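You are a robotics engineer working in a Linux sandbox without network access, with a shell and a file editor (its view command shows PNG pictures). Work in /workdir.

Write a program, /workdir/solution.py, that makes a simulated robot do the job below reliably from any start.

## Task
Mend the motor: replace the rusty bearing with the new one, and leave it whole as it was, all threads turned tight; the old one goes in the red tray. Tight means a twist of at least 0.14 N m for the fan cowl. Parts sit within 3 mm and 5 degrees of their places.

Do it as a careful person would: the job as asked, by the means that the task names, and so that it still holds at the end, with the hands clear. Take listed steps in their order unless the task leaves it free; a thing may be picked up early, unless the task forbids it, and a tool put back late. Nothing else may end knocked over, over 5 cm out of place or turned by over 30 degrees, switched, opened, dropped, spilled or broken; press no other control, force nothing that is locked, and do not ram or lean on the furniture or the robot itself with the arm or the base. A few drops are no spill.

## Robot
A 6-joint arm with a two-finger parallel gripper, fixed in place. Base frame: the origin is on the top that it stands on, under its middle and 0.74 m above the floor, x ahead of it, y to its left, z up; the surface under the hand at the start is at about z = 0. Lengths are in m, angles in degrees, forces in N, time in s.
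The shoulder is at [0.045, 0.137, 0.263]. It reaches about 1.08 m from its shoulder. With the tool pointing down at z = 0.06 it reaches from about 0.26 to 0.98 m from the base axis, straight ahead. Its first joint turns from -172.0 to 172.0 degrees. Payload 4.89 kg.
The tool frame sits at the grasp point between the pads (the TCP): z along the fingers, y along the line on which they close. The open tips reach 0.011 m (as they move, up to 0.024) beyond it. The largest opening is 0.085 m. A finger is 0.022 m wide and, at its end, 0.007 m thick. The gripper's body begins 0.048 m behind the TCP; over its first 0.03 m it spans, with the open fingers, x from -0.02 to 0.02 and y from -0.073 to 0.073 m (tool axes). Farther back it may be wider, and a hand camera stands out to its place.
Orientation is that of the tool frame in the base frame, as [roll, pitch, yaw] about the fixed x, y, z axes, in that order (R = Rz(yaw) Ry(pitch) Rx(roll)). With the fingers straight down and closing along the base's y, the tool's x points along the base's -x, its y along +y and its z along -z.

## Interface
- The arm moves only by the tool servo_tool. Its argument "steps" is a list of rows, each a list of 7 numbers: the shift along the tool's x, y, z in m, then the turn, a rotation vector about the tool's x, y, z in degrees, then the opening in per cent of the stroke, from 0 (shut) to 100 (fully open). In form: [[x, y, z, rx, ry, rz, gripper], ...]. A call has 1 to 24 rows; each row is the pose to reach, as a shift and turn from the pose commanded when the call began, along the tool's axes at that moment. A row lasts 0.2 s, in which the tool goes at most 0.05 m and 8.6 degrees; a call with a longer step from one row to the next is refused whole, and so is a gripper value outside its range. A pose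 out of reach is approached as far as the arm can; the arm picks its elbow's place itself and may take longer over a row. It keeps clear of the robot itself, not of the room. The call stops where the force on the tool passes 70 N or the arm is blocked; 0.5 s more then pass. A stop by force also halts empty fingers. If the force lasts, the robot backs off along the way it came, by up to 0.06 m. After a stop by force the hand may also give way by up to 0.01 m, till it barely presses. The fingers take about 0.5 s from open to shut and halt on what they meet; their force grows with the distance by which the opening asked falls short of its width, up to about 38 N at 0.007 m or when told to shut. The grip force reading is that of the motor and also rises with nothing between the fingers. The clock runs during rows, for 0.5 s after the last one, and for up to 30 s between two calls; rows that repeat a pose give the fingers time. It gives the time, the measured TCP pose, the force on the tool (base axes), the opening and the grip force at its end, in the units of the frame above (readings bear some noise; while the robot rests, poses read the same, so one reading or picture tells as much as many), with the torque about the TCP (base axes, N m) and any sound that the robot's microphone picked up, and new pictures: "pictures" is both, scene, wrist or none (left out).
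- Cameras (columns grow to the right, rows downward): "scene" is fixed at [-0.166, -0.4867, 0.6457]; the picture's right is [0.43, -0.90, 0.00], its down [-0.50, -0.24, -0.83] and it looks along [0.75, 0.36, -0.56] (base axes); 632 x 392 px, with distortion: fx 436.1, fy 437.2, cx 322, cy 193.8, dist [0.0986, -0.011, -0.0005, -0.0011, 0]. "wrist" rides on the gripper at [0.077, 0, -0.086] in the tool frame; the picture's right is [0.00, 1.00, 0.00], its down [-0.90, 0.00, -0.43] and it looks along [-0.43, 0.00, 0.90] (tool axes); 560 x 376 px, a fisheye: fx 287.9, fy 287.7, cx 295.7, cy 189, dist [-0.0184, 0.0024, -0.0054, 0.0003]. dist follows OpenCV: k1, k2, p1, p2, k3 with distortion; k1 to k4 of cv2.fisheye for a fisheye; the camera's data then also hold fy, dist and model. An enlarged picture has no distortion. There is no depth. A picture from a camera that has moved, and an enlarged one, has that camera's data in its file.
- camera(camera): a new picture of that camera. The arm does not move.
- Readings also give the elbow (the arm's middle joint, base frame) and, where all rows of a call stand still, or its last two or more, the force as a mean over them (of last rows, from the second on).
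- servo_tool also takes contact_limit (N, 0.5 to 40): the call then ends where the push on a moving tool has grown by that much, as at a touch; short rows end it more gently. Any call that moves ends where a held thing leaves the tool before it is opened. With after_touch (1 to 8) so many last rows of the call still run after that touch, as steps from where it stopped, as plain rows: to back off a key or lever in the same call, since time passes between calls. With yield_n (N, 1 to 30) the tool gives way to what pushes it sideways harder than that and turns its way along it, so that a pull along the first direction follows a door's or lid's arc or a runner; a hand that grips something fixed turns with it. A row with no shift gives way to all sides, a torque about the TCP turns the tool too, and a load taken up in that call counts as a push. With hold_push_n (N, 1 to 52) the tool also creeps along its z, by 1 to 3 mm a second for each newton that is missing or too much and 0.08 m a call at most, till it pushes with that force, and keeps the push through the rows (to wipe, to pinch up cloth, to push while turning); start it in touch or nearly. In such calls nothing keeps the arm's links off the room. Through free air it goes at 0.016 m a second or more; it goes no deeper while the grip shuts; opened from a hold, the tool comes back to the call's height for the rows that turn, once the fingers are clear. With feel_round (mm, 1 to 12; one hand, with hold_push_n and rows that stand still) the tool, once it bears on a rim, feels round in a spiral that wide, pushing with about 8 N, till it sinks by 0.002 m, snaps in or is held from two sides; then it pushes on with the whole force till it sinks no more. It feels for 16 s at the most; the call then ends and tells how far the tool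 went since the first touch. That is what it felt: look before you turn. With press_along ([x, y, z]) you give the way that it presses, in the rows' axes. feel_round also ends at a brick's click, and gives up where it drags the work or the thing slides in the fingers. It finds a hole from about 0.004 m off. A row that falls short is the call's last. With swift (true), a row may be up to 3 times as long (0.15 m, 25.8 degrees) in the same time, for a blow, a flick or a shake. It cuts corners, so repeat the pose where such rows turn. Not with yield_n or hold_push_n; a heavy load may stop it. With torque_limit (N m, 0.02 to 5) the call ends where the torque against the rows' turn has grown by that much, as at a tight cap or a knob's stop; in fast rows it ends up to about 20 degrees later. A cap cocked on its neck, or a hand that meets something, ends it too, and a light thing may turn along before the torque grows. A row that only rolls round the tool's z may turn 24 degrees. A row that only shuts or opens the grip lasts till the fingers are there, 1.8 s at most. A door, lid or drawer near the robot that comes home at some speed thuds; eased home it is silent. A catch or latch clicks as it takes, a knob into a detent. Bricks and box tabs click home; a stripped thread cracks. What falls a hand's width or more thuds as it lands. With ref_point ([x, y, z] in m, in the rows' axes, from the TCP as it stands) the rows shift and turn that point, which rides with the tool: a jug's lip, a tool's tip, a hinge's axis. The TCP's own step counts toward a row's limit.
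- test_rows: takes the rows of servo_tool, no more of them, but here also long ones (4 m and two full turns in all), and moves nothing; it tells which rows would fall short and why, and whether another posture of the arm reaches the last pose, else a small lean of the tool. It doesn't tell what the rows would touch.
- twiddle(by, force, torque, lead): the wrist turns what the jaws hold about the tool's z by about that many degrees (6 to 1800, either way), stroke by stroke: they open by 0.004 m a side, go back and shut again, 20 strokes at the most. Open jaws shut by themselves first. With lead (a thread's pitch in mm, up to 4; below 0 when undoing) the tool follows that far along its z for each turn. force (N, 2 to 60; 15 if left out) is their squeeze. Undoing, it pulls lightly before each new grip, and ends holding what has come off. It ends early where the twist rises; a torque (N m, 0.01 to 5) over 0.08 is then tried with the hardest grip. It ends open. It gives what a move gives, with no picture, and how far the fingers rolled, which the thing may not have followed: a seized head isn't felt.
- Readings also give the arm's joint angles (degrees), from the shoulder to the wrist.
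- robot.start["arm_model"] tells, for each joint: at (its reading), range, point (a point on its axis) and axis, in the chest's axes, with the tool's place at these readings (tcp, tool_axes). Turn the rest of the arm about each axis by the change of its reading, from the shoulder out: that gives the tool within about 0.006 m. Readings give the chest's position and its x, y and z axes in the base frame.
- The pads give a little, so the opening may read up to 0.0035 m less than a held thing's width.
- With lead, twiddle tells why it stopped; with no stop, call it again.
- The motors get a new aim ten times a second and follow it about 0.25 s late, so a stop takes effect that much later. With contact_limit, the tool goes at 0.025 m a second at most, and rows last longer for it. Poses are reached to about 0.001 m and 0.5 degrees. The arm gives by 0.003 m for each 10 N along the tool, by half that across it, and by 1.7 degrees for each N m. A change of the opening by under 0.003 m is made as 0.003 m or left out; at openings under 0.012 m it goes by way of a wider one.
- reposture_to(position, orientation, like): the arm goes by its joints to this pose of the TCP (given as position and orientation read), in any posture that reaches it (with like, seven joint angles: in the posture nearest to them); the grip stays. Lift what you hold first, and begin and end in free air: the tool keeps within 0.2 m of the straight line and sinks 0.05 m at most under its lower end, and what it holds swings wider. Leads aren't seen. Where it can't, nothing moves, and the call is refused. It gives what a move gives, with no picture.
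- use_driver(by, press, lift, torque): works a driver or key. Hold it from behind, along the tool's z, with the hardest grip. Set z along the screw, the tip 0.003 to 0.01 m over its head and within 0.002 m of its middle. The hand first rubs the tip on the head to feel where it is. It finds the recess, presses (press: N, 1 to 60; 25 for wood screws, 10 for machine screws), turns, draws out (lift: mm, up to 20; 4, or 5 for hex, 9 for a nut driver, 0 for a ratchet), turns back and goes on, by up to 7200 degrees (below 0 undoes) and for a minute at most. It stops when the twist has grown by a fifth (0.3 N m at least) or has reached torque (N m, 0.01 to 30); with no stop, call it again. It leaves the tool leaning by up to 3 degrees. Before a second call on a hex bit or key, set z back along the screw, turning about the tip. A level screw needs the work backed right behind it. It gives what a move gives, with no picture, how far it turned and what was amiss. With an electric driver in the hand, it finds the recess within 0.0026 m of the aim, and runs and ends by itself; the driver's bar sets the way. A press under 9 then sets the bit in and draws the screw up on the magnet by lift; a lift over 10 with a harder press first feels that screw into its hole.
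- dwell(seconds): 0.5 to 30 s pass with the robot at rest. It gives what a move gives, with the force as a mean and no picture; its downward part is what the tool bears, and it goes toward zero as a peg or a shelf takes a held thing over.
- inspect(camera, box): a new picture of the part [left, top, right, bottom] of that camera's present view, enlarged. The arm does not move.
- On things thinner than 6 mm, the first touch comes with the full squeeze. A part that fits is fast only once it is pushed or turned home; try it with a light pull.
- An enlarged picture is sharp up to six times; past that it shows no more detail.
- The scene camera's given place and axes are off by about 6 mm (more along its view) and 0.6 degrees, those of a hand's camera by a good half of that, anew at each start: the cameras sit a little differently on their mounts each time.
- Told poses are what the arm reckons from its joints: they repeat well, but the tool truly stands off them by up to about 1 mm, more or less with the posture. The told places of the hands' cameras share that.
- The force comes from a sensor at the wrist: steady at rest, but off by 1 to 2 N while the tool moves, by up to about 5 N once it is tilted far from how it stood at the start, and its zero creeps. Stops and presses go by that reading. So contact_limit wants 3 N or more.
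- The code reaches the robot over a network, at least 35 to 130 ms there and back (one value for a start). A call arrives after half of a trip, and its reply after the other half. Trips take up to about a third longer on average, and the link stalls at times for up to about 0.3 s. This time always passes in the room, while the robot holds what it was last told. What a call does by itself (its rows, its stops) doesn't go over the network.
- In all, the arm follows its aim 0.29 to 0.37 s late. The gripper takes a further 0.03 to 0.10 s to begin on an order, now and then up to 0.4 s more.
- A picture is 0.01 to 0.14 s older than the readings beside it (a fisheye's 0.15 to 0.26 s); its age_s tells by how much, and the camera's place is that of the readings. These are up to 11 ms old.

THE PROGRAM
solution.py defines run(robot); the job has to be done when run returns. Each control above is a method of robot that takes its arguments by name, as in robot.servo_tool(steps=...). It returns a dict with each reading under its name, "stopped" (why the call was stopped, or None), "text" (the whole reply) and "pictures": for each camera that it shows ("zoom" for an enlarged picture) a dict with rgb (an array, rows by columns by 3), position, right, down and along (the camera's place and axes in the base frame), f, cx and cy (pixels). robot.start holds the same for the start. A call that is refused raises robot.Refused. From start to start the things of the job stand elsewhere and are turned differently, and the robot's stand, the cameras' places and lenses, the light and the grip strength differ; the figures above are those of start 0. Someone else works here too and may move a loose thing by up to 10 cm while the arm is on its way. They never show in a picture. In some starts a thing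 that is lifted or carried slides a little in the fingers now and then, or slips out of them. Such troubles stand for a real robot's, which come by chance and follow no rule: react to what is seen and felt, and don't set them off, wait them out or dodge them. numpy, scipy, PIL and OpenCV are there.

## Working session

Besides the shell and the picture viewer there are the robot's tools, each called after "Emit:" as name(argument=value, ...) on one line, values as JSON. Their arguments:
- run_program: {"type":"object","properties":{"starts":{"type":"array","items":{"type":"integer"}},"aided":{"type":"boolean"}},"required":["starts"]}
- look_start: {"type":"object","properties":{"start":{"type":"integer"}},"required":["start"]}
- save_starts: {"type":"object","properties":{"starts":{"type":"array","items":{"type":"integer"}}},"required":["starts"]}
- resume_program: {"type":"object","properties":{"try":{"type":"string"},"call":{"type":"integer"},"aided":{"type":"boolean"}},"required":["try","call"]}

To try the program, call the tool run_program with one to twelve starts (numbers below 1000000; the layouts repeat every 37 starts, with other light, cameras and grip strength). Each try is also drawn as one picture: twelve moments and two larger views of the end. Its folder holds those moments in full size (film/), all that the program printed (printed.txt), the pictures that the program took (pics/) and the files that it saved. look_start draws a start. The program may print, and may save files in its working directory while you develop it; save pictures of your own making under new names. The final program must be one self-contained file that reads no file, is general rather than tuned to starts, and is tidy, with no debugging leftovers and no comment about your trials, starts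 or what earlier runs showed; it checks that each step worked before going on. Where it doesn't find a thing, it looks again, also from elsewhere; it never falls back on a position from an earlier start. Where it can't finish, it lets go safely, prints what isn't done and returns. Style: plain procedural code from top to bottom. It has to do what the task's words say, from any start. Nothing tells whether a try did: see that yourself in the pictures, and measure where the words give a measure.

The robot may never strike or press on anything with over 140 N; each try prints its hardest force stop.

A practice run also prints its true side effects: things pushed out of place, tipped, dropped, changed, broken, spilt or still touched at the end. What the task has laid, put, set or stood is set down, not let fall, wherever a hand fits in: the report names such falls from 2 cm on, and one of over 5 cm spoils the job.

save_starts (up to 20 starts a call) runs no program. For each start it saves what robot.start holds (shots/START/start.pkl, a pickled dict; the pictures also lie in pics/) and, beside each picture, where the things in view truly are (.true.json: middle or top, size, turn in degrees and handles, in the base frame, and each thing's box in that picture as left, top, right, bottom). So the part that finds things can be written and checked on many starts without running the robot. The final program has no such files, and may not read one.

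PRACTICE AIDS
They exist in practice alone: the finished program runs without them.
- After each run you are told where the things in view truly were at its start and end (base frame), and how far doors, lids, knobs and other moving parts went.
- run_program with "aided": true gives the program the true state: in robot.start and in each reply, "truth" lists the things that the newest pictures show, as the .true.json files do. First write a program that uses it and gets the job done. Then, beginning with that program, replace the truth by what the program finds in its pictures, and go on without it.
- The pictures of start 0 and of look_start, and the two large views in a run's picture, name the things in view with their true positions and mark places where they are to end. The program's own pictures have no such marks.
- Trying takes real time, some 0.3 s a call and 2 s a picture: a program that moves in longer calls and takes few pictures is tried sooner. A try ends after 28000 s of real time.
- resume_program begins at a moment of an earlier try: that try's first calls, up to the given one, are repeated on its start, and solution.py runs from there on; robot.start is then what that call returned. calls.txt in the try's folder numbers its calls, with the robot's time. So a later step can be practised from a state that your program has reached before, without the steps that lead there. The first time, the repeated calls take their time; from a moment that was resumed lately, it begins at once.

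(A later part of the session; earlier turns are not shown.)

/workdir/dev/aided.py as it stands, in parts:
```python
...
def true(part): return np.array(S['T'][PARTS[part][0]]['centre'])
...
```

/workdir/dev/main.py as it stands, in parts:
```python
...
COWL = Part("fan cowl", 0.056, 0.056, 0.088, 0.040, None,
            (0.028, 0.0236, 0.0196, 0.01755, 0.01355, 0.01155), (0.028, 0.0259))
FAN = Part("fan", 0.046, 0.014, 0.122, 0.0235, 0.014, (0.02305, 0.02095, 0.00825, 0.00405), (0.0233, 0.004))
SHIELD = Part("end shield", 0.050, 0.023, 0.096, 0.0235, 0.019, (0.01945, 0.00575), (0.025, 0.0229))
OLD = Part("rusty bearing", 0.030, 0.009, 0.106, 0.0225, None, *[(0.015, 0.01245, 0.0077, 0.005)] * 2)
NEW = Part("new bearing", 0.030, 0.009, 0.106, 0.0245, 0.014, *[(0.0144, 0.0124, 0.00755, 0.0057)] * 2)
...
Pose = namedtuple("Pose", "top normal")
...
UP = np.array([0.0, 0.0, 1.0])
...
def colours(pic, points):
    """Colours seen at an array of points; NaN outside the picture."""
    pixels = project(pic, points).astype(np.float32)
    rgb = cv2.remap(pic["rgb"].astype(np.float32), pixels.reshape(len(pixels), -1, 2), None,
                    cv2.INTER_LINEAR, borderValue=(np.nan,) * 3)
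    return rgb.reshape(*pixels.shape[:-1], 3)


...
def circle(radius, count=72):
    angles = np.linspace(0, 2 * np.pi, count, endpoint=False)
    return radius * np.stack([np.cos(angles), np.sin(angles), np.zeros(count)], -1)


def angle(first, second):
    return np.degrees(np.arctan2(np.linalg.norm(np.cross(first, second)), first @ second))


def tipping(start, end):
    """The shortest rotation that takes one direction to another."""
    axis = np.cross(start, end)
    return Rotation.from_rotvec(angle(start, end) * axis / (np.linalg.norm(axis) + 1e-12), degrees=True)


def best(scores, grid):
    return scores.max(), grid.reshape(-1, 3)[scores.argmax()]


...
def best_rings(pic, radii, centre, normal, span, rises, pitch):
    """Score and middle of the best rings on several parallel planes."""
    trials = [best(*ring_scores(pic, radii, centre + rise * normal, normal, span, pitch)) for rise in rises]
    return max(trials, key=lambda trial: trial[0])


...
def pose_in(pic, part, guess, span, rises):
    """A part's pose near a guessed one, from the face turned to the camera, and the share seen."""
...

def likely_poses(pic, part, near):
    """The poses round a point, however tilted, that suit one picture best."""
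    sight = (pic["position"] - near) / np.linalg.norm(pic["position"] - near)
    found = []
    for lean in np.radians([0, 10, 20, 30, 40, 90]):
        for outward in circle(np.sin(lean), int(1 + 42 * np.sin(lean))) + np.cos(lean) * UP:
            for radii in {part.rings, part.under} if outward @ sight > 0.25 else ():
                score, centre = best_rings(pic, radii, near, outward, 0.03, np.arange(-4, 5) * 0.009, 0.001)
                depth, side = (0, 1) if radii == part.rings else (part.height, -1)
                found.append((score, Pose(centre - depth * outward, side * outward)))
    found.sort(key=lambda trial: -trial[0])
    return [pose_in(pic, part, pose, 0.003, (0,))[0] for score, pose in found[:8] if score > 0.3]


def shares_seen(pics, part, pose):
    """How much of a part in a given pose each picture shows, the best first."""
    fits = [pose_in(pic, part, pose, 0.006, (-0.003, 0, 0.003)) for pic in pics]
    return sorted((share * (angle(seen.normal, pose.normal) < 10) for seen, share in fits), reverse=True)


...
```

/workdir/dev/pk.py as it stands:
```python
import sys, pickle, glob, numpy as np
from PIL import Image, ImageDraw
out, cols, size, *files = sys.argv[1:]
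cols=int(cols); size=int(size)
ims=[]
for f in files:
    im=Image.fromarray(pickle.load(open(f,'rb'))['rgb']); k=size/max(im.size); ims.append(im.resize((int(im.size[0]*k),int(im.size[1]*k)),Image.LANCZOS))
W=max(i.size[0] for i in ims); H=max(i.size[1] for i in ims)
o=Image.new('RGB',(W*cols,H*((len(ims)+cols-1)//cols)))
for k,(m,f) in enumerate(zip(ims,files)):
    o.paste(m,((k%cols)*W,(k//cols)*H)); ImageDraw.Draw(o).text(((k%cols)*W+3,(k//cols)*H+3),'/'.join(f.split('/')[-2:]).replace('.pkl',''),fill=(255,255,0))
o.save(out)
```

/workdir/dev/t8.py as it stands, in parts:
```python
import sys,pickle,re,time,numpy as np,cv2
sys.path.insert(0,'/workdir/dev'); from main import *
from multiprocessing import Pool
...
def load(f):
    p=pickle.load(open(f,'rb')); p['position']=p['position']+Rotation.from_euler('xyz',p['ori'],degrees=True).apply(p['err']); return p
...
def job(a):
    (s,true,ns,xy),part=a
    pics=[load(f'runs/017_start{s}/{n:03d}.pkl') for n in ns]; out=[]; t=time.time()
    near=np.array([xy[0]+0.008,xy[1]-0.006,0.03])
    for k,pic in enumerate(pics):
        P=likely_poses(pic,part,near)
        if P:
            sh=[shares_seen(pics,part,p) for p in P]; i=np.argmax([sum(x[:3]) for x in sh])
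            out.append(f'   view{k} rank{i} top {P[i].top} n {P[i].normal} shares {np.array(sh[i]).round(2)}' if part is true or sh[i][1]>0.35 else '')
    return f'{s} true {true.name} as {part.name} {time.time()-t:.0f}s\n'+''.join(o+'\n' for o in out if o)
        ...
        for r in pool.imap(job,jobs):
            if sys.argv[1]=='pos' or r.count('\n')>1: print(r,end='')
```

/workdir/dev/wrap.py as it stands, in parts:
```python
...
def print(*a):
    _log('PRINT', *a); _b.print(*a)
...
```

```bash
cd /workdir; cp dev/main.py /tmp/main_vis.py; mkdir -p /tmp/vis; cp dev/main.py /tmp/vis/main.py; sed -e "s#/workdir/dev#/tmp/vis#" -e "s/Pool(8)/Pool(2)/" dev/t8.py > /tmp/vis/t8.py; (OMP_NUM_THREADS=1 OPENBLAS_NUM_THREADS=1 timeout 560 python /tmp/vis/t8.py pos > /tmp/vis/pos.txt 2>&1); cat /tmp/vis/pos.txt
```

```text
77 true fan cowl as fan cowl 61s
   view0 rank0 top [ 0.419 -0.452  0.024] n [ 0.699 -0.715  0.003] shares [0 0 0 0 0]
   view1 rank0 top [ 0.378 -0.443  0.005] n [ 0.093  0.317 -0.944] shares [0 0 0 0 0]
   view2 rank0 top [ 0.379 -0.41   0.023] n [-0.731  0.683  0.005] shares [0 0 0 0 0]
   view3 rank0 top [ 0.382 -0.417  0.035] n [-0.746  0.665 -0.031] shares [0 0 0 0 0]
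   view4 rank0 top [ 0.419 -0.45   0.026] n [ 0.731 -0.682  0.004] shares [0 0 0 0 0]
82 true fan cowl as fan cowl 63s
   view0 rank0 top [ 0.555 -0.274  0.013] n [ 0.287  0.232 -0.929] shares [0 0 0 0 0]
   view1 rank0 top [ 0.578 -0.337 -0.037] n [ 0.176 -0.622 -0.763] shares [0 0 0 0 0]
   view2 rank0 top [ 0.545 -0.322 -0.046] n [-0.192 -0.468 -0.863] shares [0 0 0 0 0]
   view3 rank0 top [ 0.612 -0.301 -0.018] n [ 0.325 -0.084 -0.942] shares [0 0 0 0 0]
   view4 rank0 top [ 0.565 -0.285  0.008] n [-0.454  0.021 -0.891] shares [0 0 0 0 0]
83 true fan cowl as fan cowl 57s
   view0 rank0 top [ 0.443 -0.371 -0.006] n [ 0.003 -0.002 -1.   ] shares [0 0 0 0 0]
   view1 rank0 top [ 0.441 -0.368 -0.005] n [ 0.001 -0.002 -1.   ] shares [0 0 0 0 0]
   view2 rank0 top [ 0.439 -0.367 -0.005] n [ 0.003 -0.003 -1.   ] shares [0 0 0 0 0]
   view3 rank0 top [ 0.435 -0.369 -0.005] n [-0.002 -0.004 -1.   ] shares [0 0 0 0 0]
   view4 rank0 top [ 0.434 -0.372 -0.006] n [-0.004 -0.003 -1.   ] shares [0 0 0 0 0]
83 true fan as fan 51s
   view0 rank0 top [ 0.684 -0.283 -0.002] n [ 0.033  0.002 -0.999] shares [0.99 0.99 0.98 0.97 0.97]
   view1 rank6 top [ 0.683 -0.281 -0.002] n [ 0.02   0.026 -0.999] shares [0.99 0.99 0.98 0.97 0.97]
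   view2 rank6 top [ 0.681 -0.281 -0.002] n [-0.005  0.032 -0.999] shares [0.99 0.99 0.98 0.97 0.97]
   view3 rank4 top [ 0.681 -0.281 -0.002] n [-0.019  0.023 -1.   ] shares [0.99 0.99 0.98 0.97 0.97]
   view4 rank7 top [ 0.68  -0.283 -0.001] n [-0.033 -0.008 -0.999] shares [0.99 0.99 0.98 0.97 0.97]
74 true fan as fan 52s
   view0 rank1 top [ 0.414 -0.316 -0.001] n [ 0.036  0.012 -0.999] shares [0.98 0.96 0.96 0.95 0.94]
   view1 rank2 top [ 0.413 -0.316 -0.002] n [ 0.023  0.031 -0.999] shares [0.98 0.97 0.96 0.95 0.94]
   view2 rank1 top [ 0.411 -0.316 -0.001] n [-0.006  0.04  -0.999] shares [0.98 0.97 0.96 0.95 0.94]
   view3 rank0 top [ 0.409 -0.319 -0.001] n [-0.033  0.016 -0.999] shares [0.97 0.97 0.96 0.95 0.94]
   view4 rank0 top [ 0.41  -0.321 -0.001] n [-0.035 -0.005 -0.999] shares [0.97 0.97 0.95 0.94 0.94]
77 true fan as fan 53s
   view0 rank0 top [ 0.435 -0.278  0.003] n [-0.006  0.316 -0.949] shares [0 0 0 0 0]
   view1 rank0 top [ 0.433 -0.278  0.011] n [ 0.305  0.506 -0.807] shares [0 0 0 0 0]
   view2 rank0 top [ 0.434 -0.278  0.005] n [ 0.     0.297 -0.955] shares [0 0 0 0 0]
   view3 rank0 top [ 0.434 -0.278  0.003] n [ 0.007  0.313 -0.95 ] shares [0 0 0 0 0]
   view4 rank0 top [ 0.434 -0.279  0.004] n [ 0.006  0.316 -0.949] shares [0 0 0 0 0]
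86 true fan as fan 51s
   view0 rank0 top [ 0.679 -0.235  0.008] n [-0.337  0.132 -0.932] shares [0 0 0 0 0]
   view1 rank0 top [ 0.691 -0.219 -0.022] n [-0.283  0.065 -0.957] shares [0 0 0 0 0]
   view2 rank5 top [ 0.673 -0.221 -0.01 ] n [-0.408  0.203 -0.89 ] shares [0.5 0.  0.  0.  0. ]
   view3 rank0 top [ 0.675 -0.237  0.009] n [-0.293  0.059 -0.954] shares [0 0 0 0 0]
   view4 rank0 top [ 0.675 -0.238  0.008] n [-0.276  0.055 -0.96 ] shares [0 0 0 0 0]
77 true end shield as end shield 50s
   view0 rank0 top [ 0.679 -0.242 -0.001] n [ 0.002  0.    -1.   ] shares [1.   1.   1.   0.99 0.94]
   view1 rank0 top [ 0.679 -0.242 -0.001] n [-0.     0.001 -1.   ] shares [1.   1.   1.   1.   0.94]
   view2 rank1 top [ 0.679 -0.243  0.   ] n [-0.048  0.072 -0.996] shares [1.   1.   0.62 0.6  0.55]
   view3 rank0 top [ 0.679 -0.244 -0.001] n [-0.003 -0.005 -1.   ] shares [1.   1.   1.   1.   0.94]
   view4 rank1 top [ 0.682 -0.242  0.003] n [-0.099 -0.013 -0.995] shares [1.   0.76 0.64 0.63 0.55]
82 true end shield as end shield 52s
   view0 rank0 top [ 0.566 -0.36   0.005] n [ 0.096  0.004 -0.995] shares [0.94 0.76 0.65 0.57 0.52]
   view1 rank0 top [ 0.569 -0.362  0.006] n [ 0.061 -0.005 -0.998] shares [0.97 0.95 0.94 0.76 0.53]
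   view2 rank4 top [ 0.57  -0.37   0.011] n [-0.059 -0.09  -0.994] shares [0.77 0.74 0.64 0.56 0.53]
   view3 rank5 top [ 0.58  -0.364  0.012] n [ 0.097 -0.032 -0.995] shares [0.74 0.64 0.58 0.   0.  ]
   view4 rank0 top [ 0.569 -0.36   0.   ] n [-0.004 -0.008 -1.   ] shares [0.99 0.97 0.95 0.94 0.91]
83 true end shield as end shield 51s
   view0 rank2 top [ 0.67  -0.377  0.012] n [-0.027 -0.012  1.   ] shares [0.6  0.6  0.56 0.48 0.  ]
   view1 rank0 top [ 0.677 -0.375 -0.   ] n [ 0.01   0.006 -1.   ] shares [1.   1.   1.   0.99 0.95]
   view2 rank1 top [ 0.676 -0.375  0.   ] n [-0.001  0.007 -1.   ] shares [1.   1.   1.   0.99 0.95]
   view3 rank1 top [ 0.676 -0.377  0.004] n [-0.098 -0.027 -0.995] shares [0.76 0.74 0.65 0.62 0.56]
   view4 rank1 top [ 0.676 -0.376  0.002] n [-0.077 -0.062 -0.995] shares [0.81 0.76 0.74 0.64 0.6 ]
```

```bash
cd /workdir; python - <<'E'
s=open('dev/main.py').read()
a=s.index('def likely_poses'); b=s.index('def shares_seen')
s=s[:a]+'''def likely_poses(pic, part, near):
    """The poses round a point, however tilted, that suit one picture best."""
    sight = unit(pic["position"] - near)
    ways = np.vstack([circle(np.sin(lean), int(1 + 42 * np.sin(lean))) + np.cos(lean) * UP
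                      for lean in np.radians([0, 10, 20, 30, 40, 90])])
    for radii, depth, side in ((part.rings, 0, 1), (part.under, part.height, -1)):
        trials = [(*best_rings(pic, radii, near, way, 0.03, np.arange(-4, 5) * 0.009, 0.001), way)
                  for way in ways[ways @ sight > 0.25]]
        for _, centre, way in sorted(trials, key=lambda trial: -trial[0])[:5]:
            pose, share = pose_in(pic, part, Pose(centre - depth * way, side * way), 0.003, (-0.004, 0, 0.004))
            if share > 0.4:
                yield pose


'''+s[b:]
s=s.replace('''def angle(first, second):''','''def unit(vector):
    return vector / (np.linalg.norm(vector) + 1e-12)


def angle(first, second):''')
s=s.replace('''    axis = np.cross(start, end)
    return Rotation.from_rotvec(angle(start, end) * axis / (np.linalg.norm(axis) + 1e-12), degrees=True)''','''    return Rotation.from_rotvec(angle(start, end) * unit(np.cross(start, end)), degrees=True)''')
open('dev/main.py','w').write(s)
t=open('dev/t8.py').read()
t=t.replace("(s,true,ns,xy),part=a","(s,true,ns,xy),part=a; N={p.name:p for p in (COWL,FAN,SHIELD,OLD,NEW)}; true=N[true.name]; part=N[part.name]").replace("P=likely_poses(pic,part,near)","P=list(likely_poses(pic,part,near))").replace("Pool(8)","Pool(2)").replace("sum(x[:3])","sum(x)").replace("print(r,end='')","print(r,end='',flush=True)")
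open('dev/t8.py','w').write(t)
E
cp dev/main.py /tmp/vis/main.py; sed -e "s#/workdir/dev#/tmp/vis#" dev/t8.py > /tmp/vis/t8.py; (OMP_NUM_THREADS=1 OPENBLAS_NUM_THREADS=1 timeout 560 python /tmp/vis/t8.py pos > /tmp/vis/pos.txt 2>&1); cat /tmp/vis/pos.txt;  (OMP_NUM_THREADS=1 OPENBLAS_NUM_THREADS=1 nohup python /tmp/vis/t8.py neg > /tmp/vis/neg.txt 2>&1 &)
```

```text
77 true fan cowl as fan cowl 56s
   view0 rank0 top [ 0.419 -0.452  0.024] n [ 0.699 -0.715  0.003] shares [0.84 0.52 0.51 0.5  0.  ]
   view2 rank0 top [ 0.419 -0.45   0.026] n [ 0.73  -0.684  0.004] shares [0.85 0.68 0.66 0.59 0.35]
   view3 rank0 top [ 0.419 -0.45   0.026] n [ 0.732 -0.681  0.008] shares [0.85 0.66 0.64 0.51 0.31]
   view4 rank0 top [ 0.419 -0.45   0.026] n [ 0.731 -0.682  0.004] shares [0.85 0.68 0.65 0.54 0.38]
82 true fan cowl as fan cowl 51s
   view0 rank0 top [ 0.554 -0.273  0.015] n [ 0.3    0.254 -0.919] shares [0.47 0.   0.   0.   0.  ]
   view1 rank1 top [ 0.572 -0.254  0.019] n [0.165 0.986 0.01 ] shares [0.6 0.6 0.  0.  0. ]
   view2 rank1 top [ 0.566 -0.252  0.018] n [0.153 0.988 0.012] shares [0.65 0.61 0.   0.   0.  ]
83 true fan cowl as fan cowl 57s
   view0 rank0 top [ 0.443 -0.371 -0.006] n [ 0.003 -0.002 -1.   ] shares [0.85 0.85 0.8  0.71 0.67]
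   view1 rank0 top [ 0.441 -0.368 -0.005] n [ 0.001 -0.003 -1.   ] shares [0.86 0.84 0.84 0.79 0.62]
   view2 rank0 top [ 0.439 -0.367 -0.005] n [ 0.003 -0.003 -1.   ] shares [0.85 0.85 0.79 0.72 0.7 ]
   view3 rank0 top [ 0.435 -0.369 -0.005] n [-0.002 -0.004 -1.   ] shares [0.87 0.78 0.7  0.7  0.69]
   view4 rank0 top [ 0.434 -0.372 -0.006] n [-0.004 -0.003 -1.   ] shares [0.85 0.85 0.85 0.79 0.7 ]
83 true fan as fan 45s
   view0 rank0 top [ 0.684 -0.283 -0.002] n [ 0.033  0.002 -0.999] shares [0.99 0.99 0.98 0.97 0.97]
   view1 rank0 top [ 0.683 -0.281 -0.002] n [ 0.021  0.026 -0.999] shares [0.99 0.99 0.98 0.97 0.97]
   view2 rank2 top [ 0.681 -0.281 -0.002] n [-0.005  0.033 -0.999] shares [0.99 0.99 0.98 0.97 0.97]
   view3 rank0 top [ 0.681 -0.281 -0.002] n [-0.018  0.024 -1.   ] shares [0.99 0.99 0.98 0.97 0.97]
   view4 rank0 top [ 0.679 -0.283 -0.001] n [-0.033 -0.008 -0.999] shares [0.99 0.98 0.98 0.97 0.97]
74 true fan as fan 53s
   view0 rank1 top [ 0.414 -0.316 -0.001] n [ 0.035  0.013 -0.999] shares [0.98 0.97 0.96 0.95 0.94]
   view1 rank0 top [ 0.413 -0.316 -0.002] n [ 0.024  0.031 -0.999] shares [0.98 0.97 0.95 0.95 0.94]
   view2 rank1 top [ 0.411 -0.316 -0.001] n [-0.007  0.04  -0.999] shares [0.98 0.97 0.96 0.95 0.94]
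   view3 rank1 top [ 0.409 -0.319 -0.001] n [-0.034  0.015 -0.999] shares [0.97 0.97 0.96 0.95 0.94]
   view4 rank3 top [ 0.41  -0.321 -0.001] n [-0.034 -0.006 -0.999] shares [0.97 0.97 0.95 0.94 0.94]
77 true fan as fan 53s
   view0 rank0 top [ 0.434 -0.283  0.019] n [ 0.005 -0.317  0.949] shares [0.93 0.93 0.92 0.88 0.87]
   view1 rank0 top [ 0.433 -0.283  0.019] n [ 0.007 -0.311  0.95 ] shares [0.93 0.93 0.92 0.88 0.87]
   view2 rank0 top [ 0.434 -0.284  0.02 ] n [-0.002 -0.304  0.953] shares [0.93 0.93 0.93 0.88 0.88]
   view3 rank2 top [ 0.435 -0.284  0.019] n [-0.004 -0.313  0.95 ] shares [0.93 0.93 0.93 0.89 0.87]
   view4 rank0 top [ 0.435 -0.283  0.02 ] n [-0.005 -0.315  0.949] shares [0.93 0.93 0.93 0.89 0.89]
86 true fan as fan 51s
   view0 rank0 top [ 0.682 -0.237  0.024] n [ 0.277 -0.065  0.959] shares [0.89 0.88 0.87 0.87 0.86]
   view1 rank0 top [ 0.681 -0.237  0.024] n [ 0.285 -0.064  0.956] shares [0.89 0.88 0.87 0.87 0.86]
   view2 rank0 top [ 0.681 -0.238  0.025] n [ 0.291 -0.058  0.955] shares [0.89 0.89 0.88 0.88 0.86]
   view3 rank1 top [ 0.68  -0.239  0.025] n [ 0.286 -0.055  0.957] shares [0.89 0.89 0.88 0.88 0.86]
   view4 rank2 top [ 0.681 -0.239  0.024] n [ 0.281 -0.055  0.958] shares [0.89 0.89 0.88 0.88 0.87]
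77 true end shield as end shield 58s
   view0 rank5 top [ 0.679 -0.242 -0.001] n [ 0.002  0.    -1.   ] shares [1.   1.   1.   0.99 0.94]
   view1 rank4 top [ 0.679 -0.242 -0.001] n [-0.     0.001 -1.   ] shares [1.   1.   1.   1.   0.94]
   view2 rank9 top [ 0.679 -0.254  0.01 ] n [-0.015 -0.107 -0.994] shares [1.   0.75 0.58 0.42 0.4 ]
   view3 rank5 top [ 0.679 -0.244 -0.001] n [-0.003 -0.005 -1.   ] shares [1.   1.   1.   1.   0.94]
   view4 rank6 top [ 0.682 -0.242  0.003] n [-0.097 -0.011 -0.995] shares [1.   0.76 0.68 0.63 0.55]
82 true end shield as end shield 56s
   view0 rank5 top [ 0.568 -0.36   0.003] n [ 0.106  0.015 -0.994] shares [0.77 0.72 0.6  0.54 0.52]
   view1 rank5 top [ 0.569 -0.359  0.   ] n [-0.002  0.01  -1.   ] shares [0.99 0.97 0.95 0.94 0.92]
   view2 rank9 top [ 0.57  -0.37   0.011] n [-0.059 -0.09  -0.994] shares [0.77 0.74 0.64 0.56 0.53]
   view3 rank8 top [ 0.571 -0.362  0.004] n [-0.082 -0.035 -0.996] shares [0.94 0.72 0.71 0.6  0.58]
   view4 rank5 top [ 0.569 -0.36   0.   ] n [-0.004 -0.008 -1.   ] shares [0.99 0.97 0.95 0.94 0.92]
83 true end shield as end shield 56s
   view0 rank8 top [ 0.671 -0.379  0.006] n [-0.01  -0.119 -0.993] shares [0.99 0.72 0.63 0.56 0.5 ]
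   view1 rank5 top [ 0.677 -0.375 -0.   ] n [ 0.01   0.006 -1.   ] shares [1.   1.   1.   0.99 0.95]
   view2 rank6 top [ 0.676 -0.375  0.   ] n [-0.001  0.007 -1.   ] shares [1.   1.   1.   0.99 0.95]
   view3 rank9 top [ 0.678 -0.376  0.005] n [-0.029  0.083 -0.996] shares [1.   0.65 0.63 0.57 0.56]
   view4 rank1 top [ 0.679 -0.375  0.009] n [0.052 0.008 0.999] shares [0.64 0.61 0.58 0.58 0.55]
```

```bash
cd /workdir; cat > /tmp/rp.py <<'E'
import sys; sys.argv=['x','pos']; sys.path.insert(0,'/workdir/dev')
from t8 import *
from PIL import Image
rows=[]
for n in [50,52,54,57,59]:
    pic=load(f'runs/017_start83/{n:03d}.pkl')
    c=np.array([0.4390,-0.3700,0.056]); r=np.arange(0.022,0.031,0.00005)
    img=colours(pic,c+circle(1,360)[None]*r[:,None,None]); rows.append(np.nan_to_num(img))
    g=np.abs(np.gradient(cv2.GaussianBlur(np.log(img+12),(1,9),2),axis=0)).sum(-1).mean(1)
    print([ (round(r[i],5),round(float(g[i]),3)) for i in range(2,len(r)-2) if g[i]==g[max(0,i-6):i+7].max() and g[i]>0.02])
Image.fromarray(np.clip(np.hstack(rows)*2,0,255).astype(np.uint8)).save('/tmp/b.png')
E
python /tmp/rp.py; python dev/pk.py /tmp/a.png 5 360 runs/017_start83/{050,052,054,057,059}.pkl runs/017_start82/{049,051,053,056,058}.pkl runs/017_start77/{049,051,053,056,058}.pkl; python -c "
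from PIL import Image
a=Image.open('/tmp/a.png'); b=Image.open('/tmp/b.png'); o=Image.new('RGB',(1800,a.size[1]+b.size[1])); o.paste(a,(0,0)); o.paste(b,(0,a.size[1])); o.save('/tmp/a.png')"
```

```text
[(np.float64(0.02515), 0.081), (np.float64(0.0267), 0.092), (np.float64(0.02775), 0.05), (np.float64(0.02895), 0.035), (np.float64(0.0294), 0.031)]
[(np.float64(0.02425), 0.051), (np.float64(0.02665), 0.106), (np.float64(0.0284), 0.056)]
[(np.float64(0.02485), 0.073), (np.float64(0.02595), 0.102), (np.float64(0.0265), 0.108), (np.float64(0.02785), 0.093)]
[(np.float64(0.02315), 0.021), (np.float64(0.02435), 0.066), (np.float64(0.02635), 0.086), (np.float64(0.02935), 0.029)]
[(np.float64(0.02255), 0.021), (np.float64(0.02425), 0.081), (np.float64(0.025), 0.063), (np.float64(0.0265), 0.089), (np.float64(0.0294), 0.027)]
```

View /tmp/a.png

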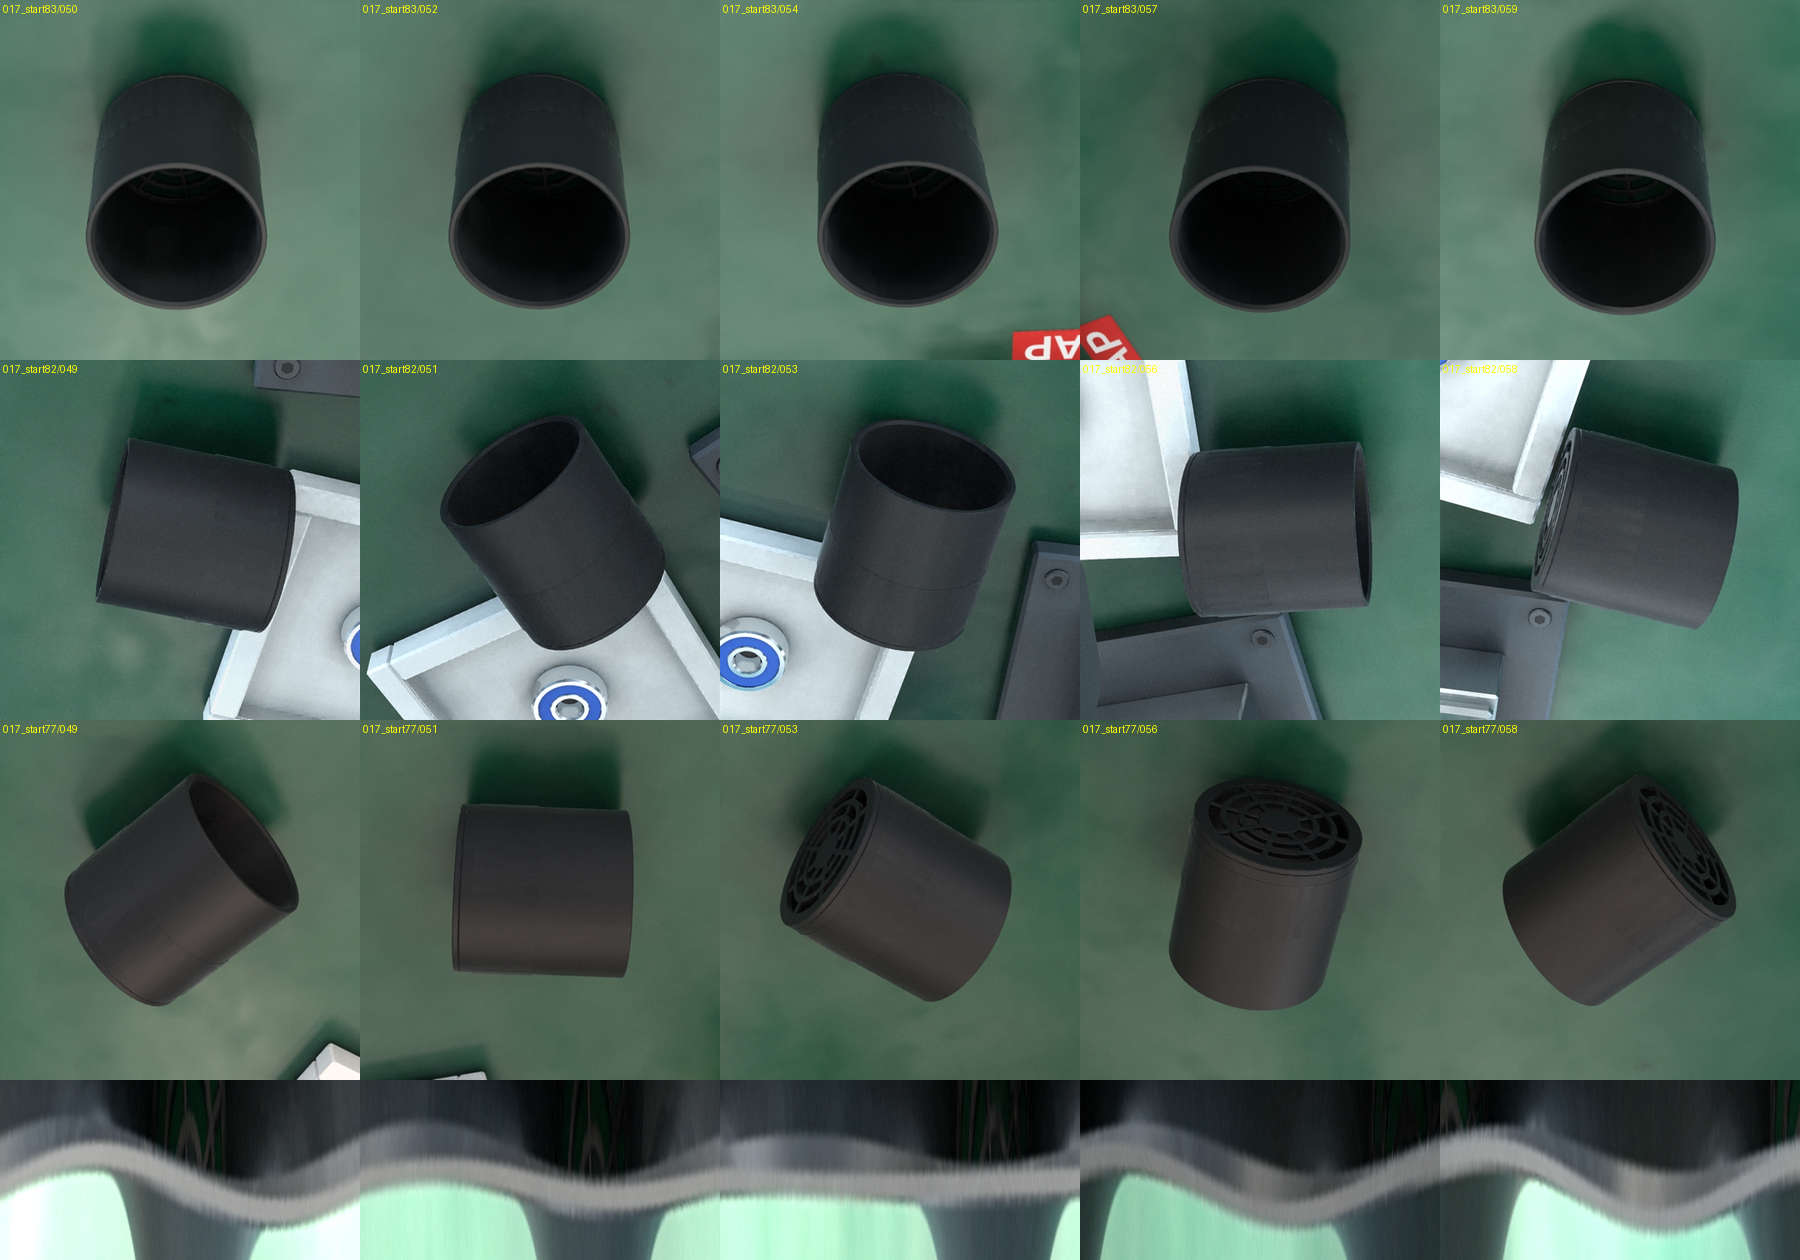

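```bash
cd /workdir; cat > /tmp/rp.py <<'E'
import sys; sys.argv=['x','pos']; sys.path.insert(0,'/workdir/dev')
from t8 import *
import main
main.face_fits=lambda *a: True
for under in [(0.028,0.0259),(0.0279,0.0265,0.0248),(0.0279,0.0248),(0.0278,0.0263),(0.0275,0.0252)]:
    part=COWL._replace(under=under); print(under)
    for s,ns,top,n in [(83,[50,52,54,57,59],[0.439,-0.37,0],[0,0,-1]),(82,[51,53],[0.566,-0.257,0.028],[0.155,0.988,0]),(77,[49],[0.419,-0.45,0.028],[0.731,-0.682,0])]:
        for k in ns:
            pic=load(f'runs/017_start{s}/{k:03d}.pkl'); p,sh=pose_in(pic,part,Pose(np.array(top),unit(np.array(n,float))),0.006,(-0.003,0,0.003))
            print('  ',s,k,(p.top-top)*1000,round(angle(p.normal,np.array(n,float)),1),round(sh,2))
E
python /tmp/rp.py; cat /tmp/vis/neg.txt
```

```text
(0.028, 0.0259)
   83 50 [ 3.899 -1.134 -5.677] 0.2 0.85
   83 52 [ 2.627 -0.872 -3.152] 2.1 0.71
   83 54 [-0.166  3.132 -5.266] 0.3 0.79
   83 57 [-4.227  0.817 -5.255] 0.2 0.85
   83 59 [-5.064 -1.912 -5.614] 0.3 0.85
   82 51 [ 0.226 -0.847  0.345] 1.4 0.66
   82 53 [ 0.058  2.368 -4.139] 1.4 0.68
   77 49 [-1.313 -0.395  0.731] 0.5 0.56
(0.0279, 0.0265, 0.0248)
   83 50 [-0.66  -1.57   0.648] 0.4 0.83
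   83 52 [-0.768 -1.581  0.823] 0.6 0.81
   83 54 [ 0.034 -1.286  1.054] 0.5 0.81
   83 57 [-0.354 -1.696  1.188] 0.6 0.79
   83 59 [-0.448 -1.041  0.788] 0.3 0.77
   82 51 [ 0.397 -0.755 -0.144] 1.5 0.7
   82 53 [ 1.596 -3.708  5.976] 1.1 0.57
   77 49 [-1.007  0.096  2.274] 0.9 0.52
(0.0279, 0.0248)
   83 50 [-1.895 -1.515  2.028] 0.4 0.76
   83 52 [-2.259 -3.402  4.209] 0.6 0.76
   83 54 [ 0.167 -3.128  3.917] 0.7 0.77
   83 57 [ 0.713 -2.753  2.627] 1.2 0.8
   83 59 [ 0.284 -0.957  1.759] 0.1 0.72
   82 51 [-1.992 -2.728  6.438] 1.5 0.64
   82 53 [ 1.295 -4.269  7.178] 1.3 0.73
   77 49 [-1.559 -0.472  3.239] 0.5 0.63
(0.0278, 0.0263)
   83 50 [-1.363 -1.692  1.727] 0.3 0.92
   83 52 [-1.029 -2.124  1.831] 0.4 0.88
   83 54 [ 1.797  2.369 -3.573] 1.6 0.74
   83 57 [ -9.206   3.586 -10.415] 1.8 0.72
   83 59 [-2.594  0.721 -2.526] 1.7 0.66
   82 51 [-0.199 -1.34   1.105] 1.5 0.78
   82 53 [ 0.508 -1.617  0.577] 1.3 0.83
   77 49 [-0.784 -0.036  0.195] 0.3 0.76
(0.0275, 0.0252)
   83 50 [-2.47  -1.7    3.712] 0.5 0.66
   83 52 [-1.619 -2.956  2.053] 0.5 0.65
   83 54 [ 0.317 -3.05   2.349] 0.7 0.69
   83 57 [ 0.554 -2.014  1.767] 0.2 0.71
   83 59 [ 0.461 -0.831  1.347] 0.0 0.71
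   82 51 [-0.897 -2.531  5.309] 1.1 0.6
   82 53 [ 0.699  2.119 -5.261] 0.4 0.65
   77 49 [-2.155 -0.863  4.199] 0.6 0.62
```

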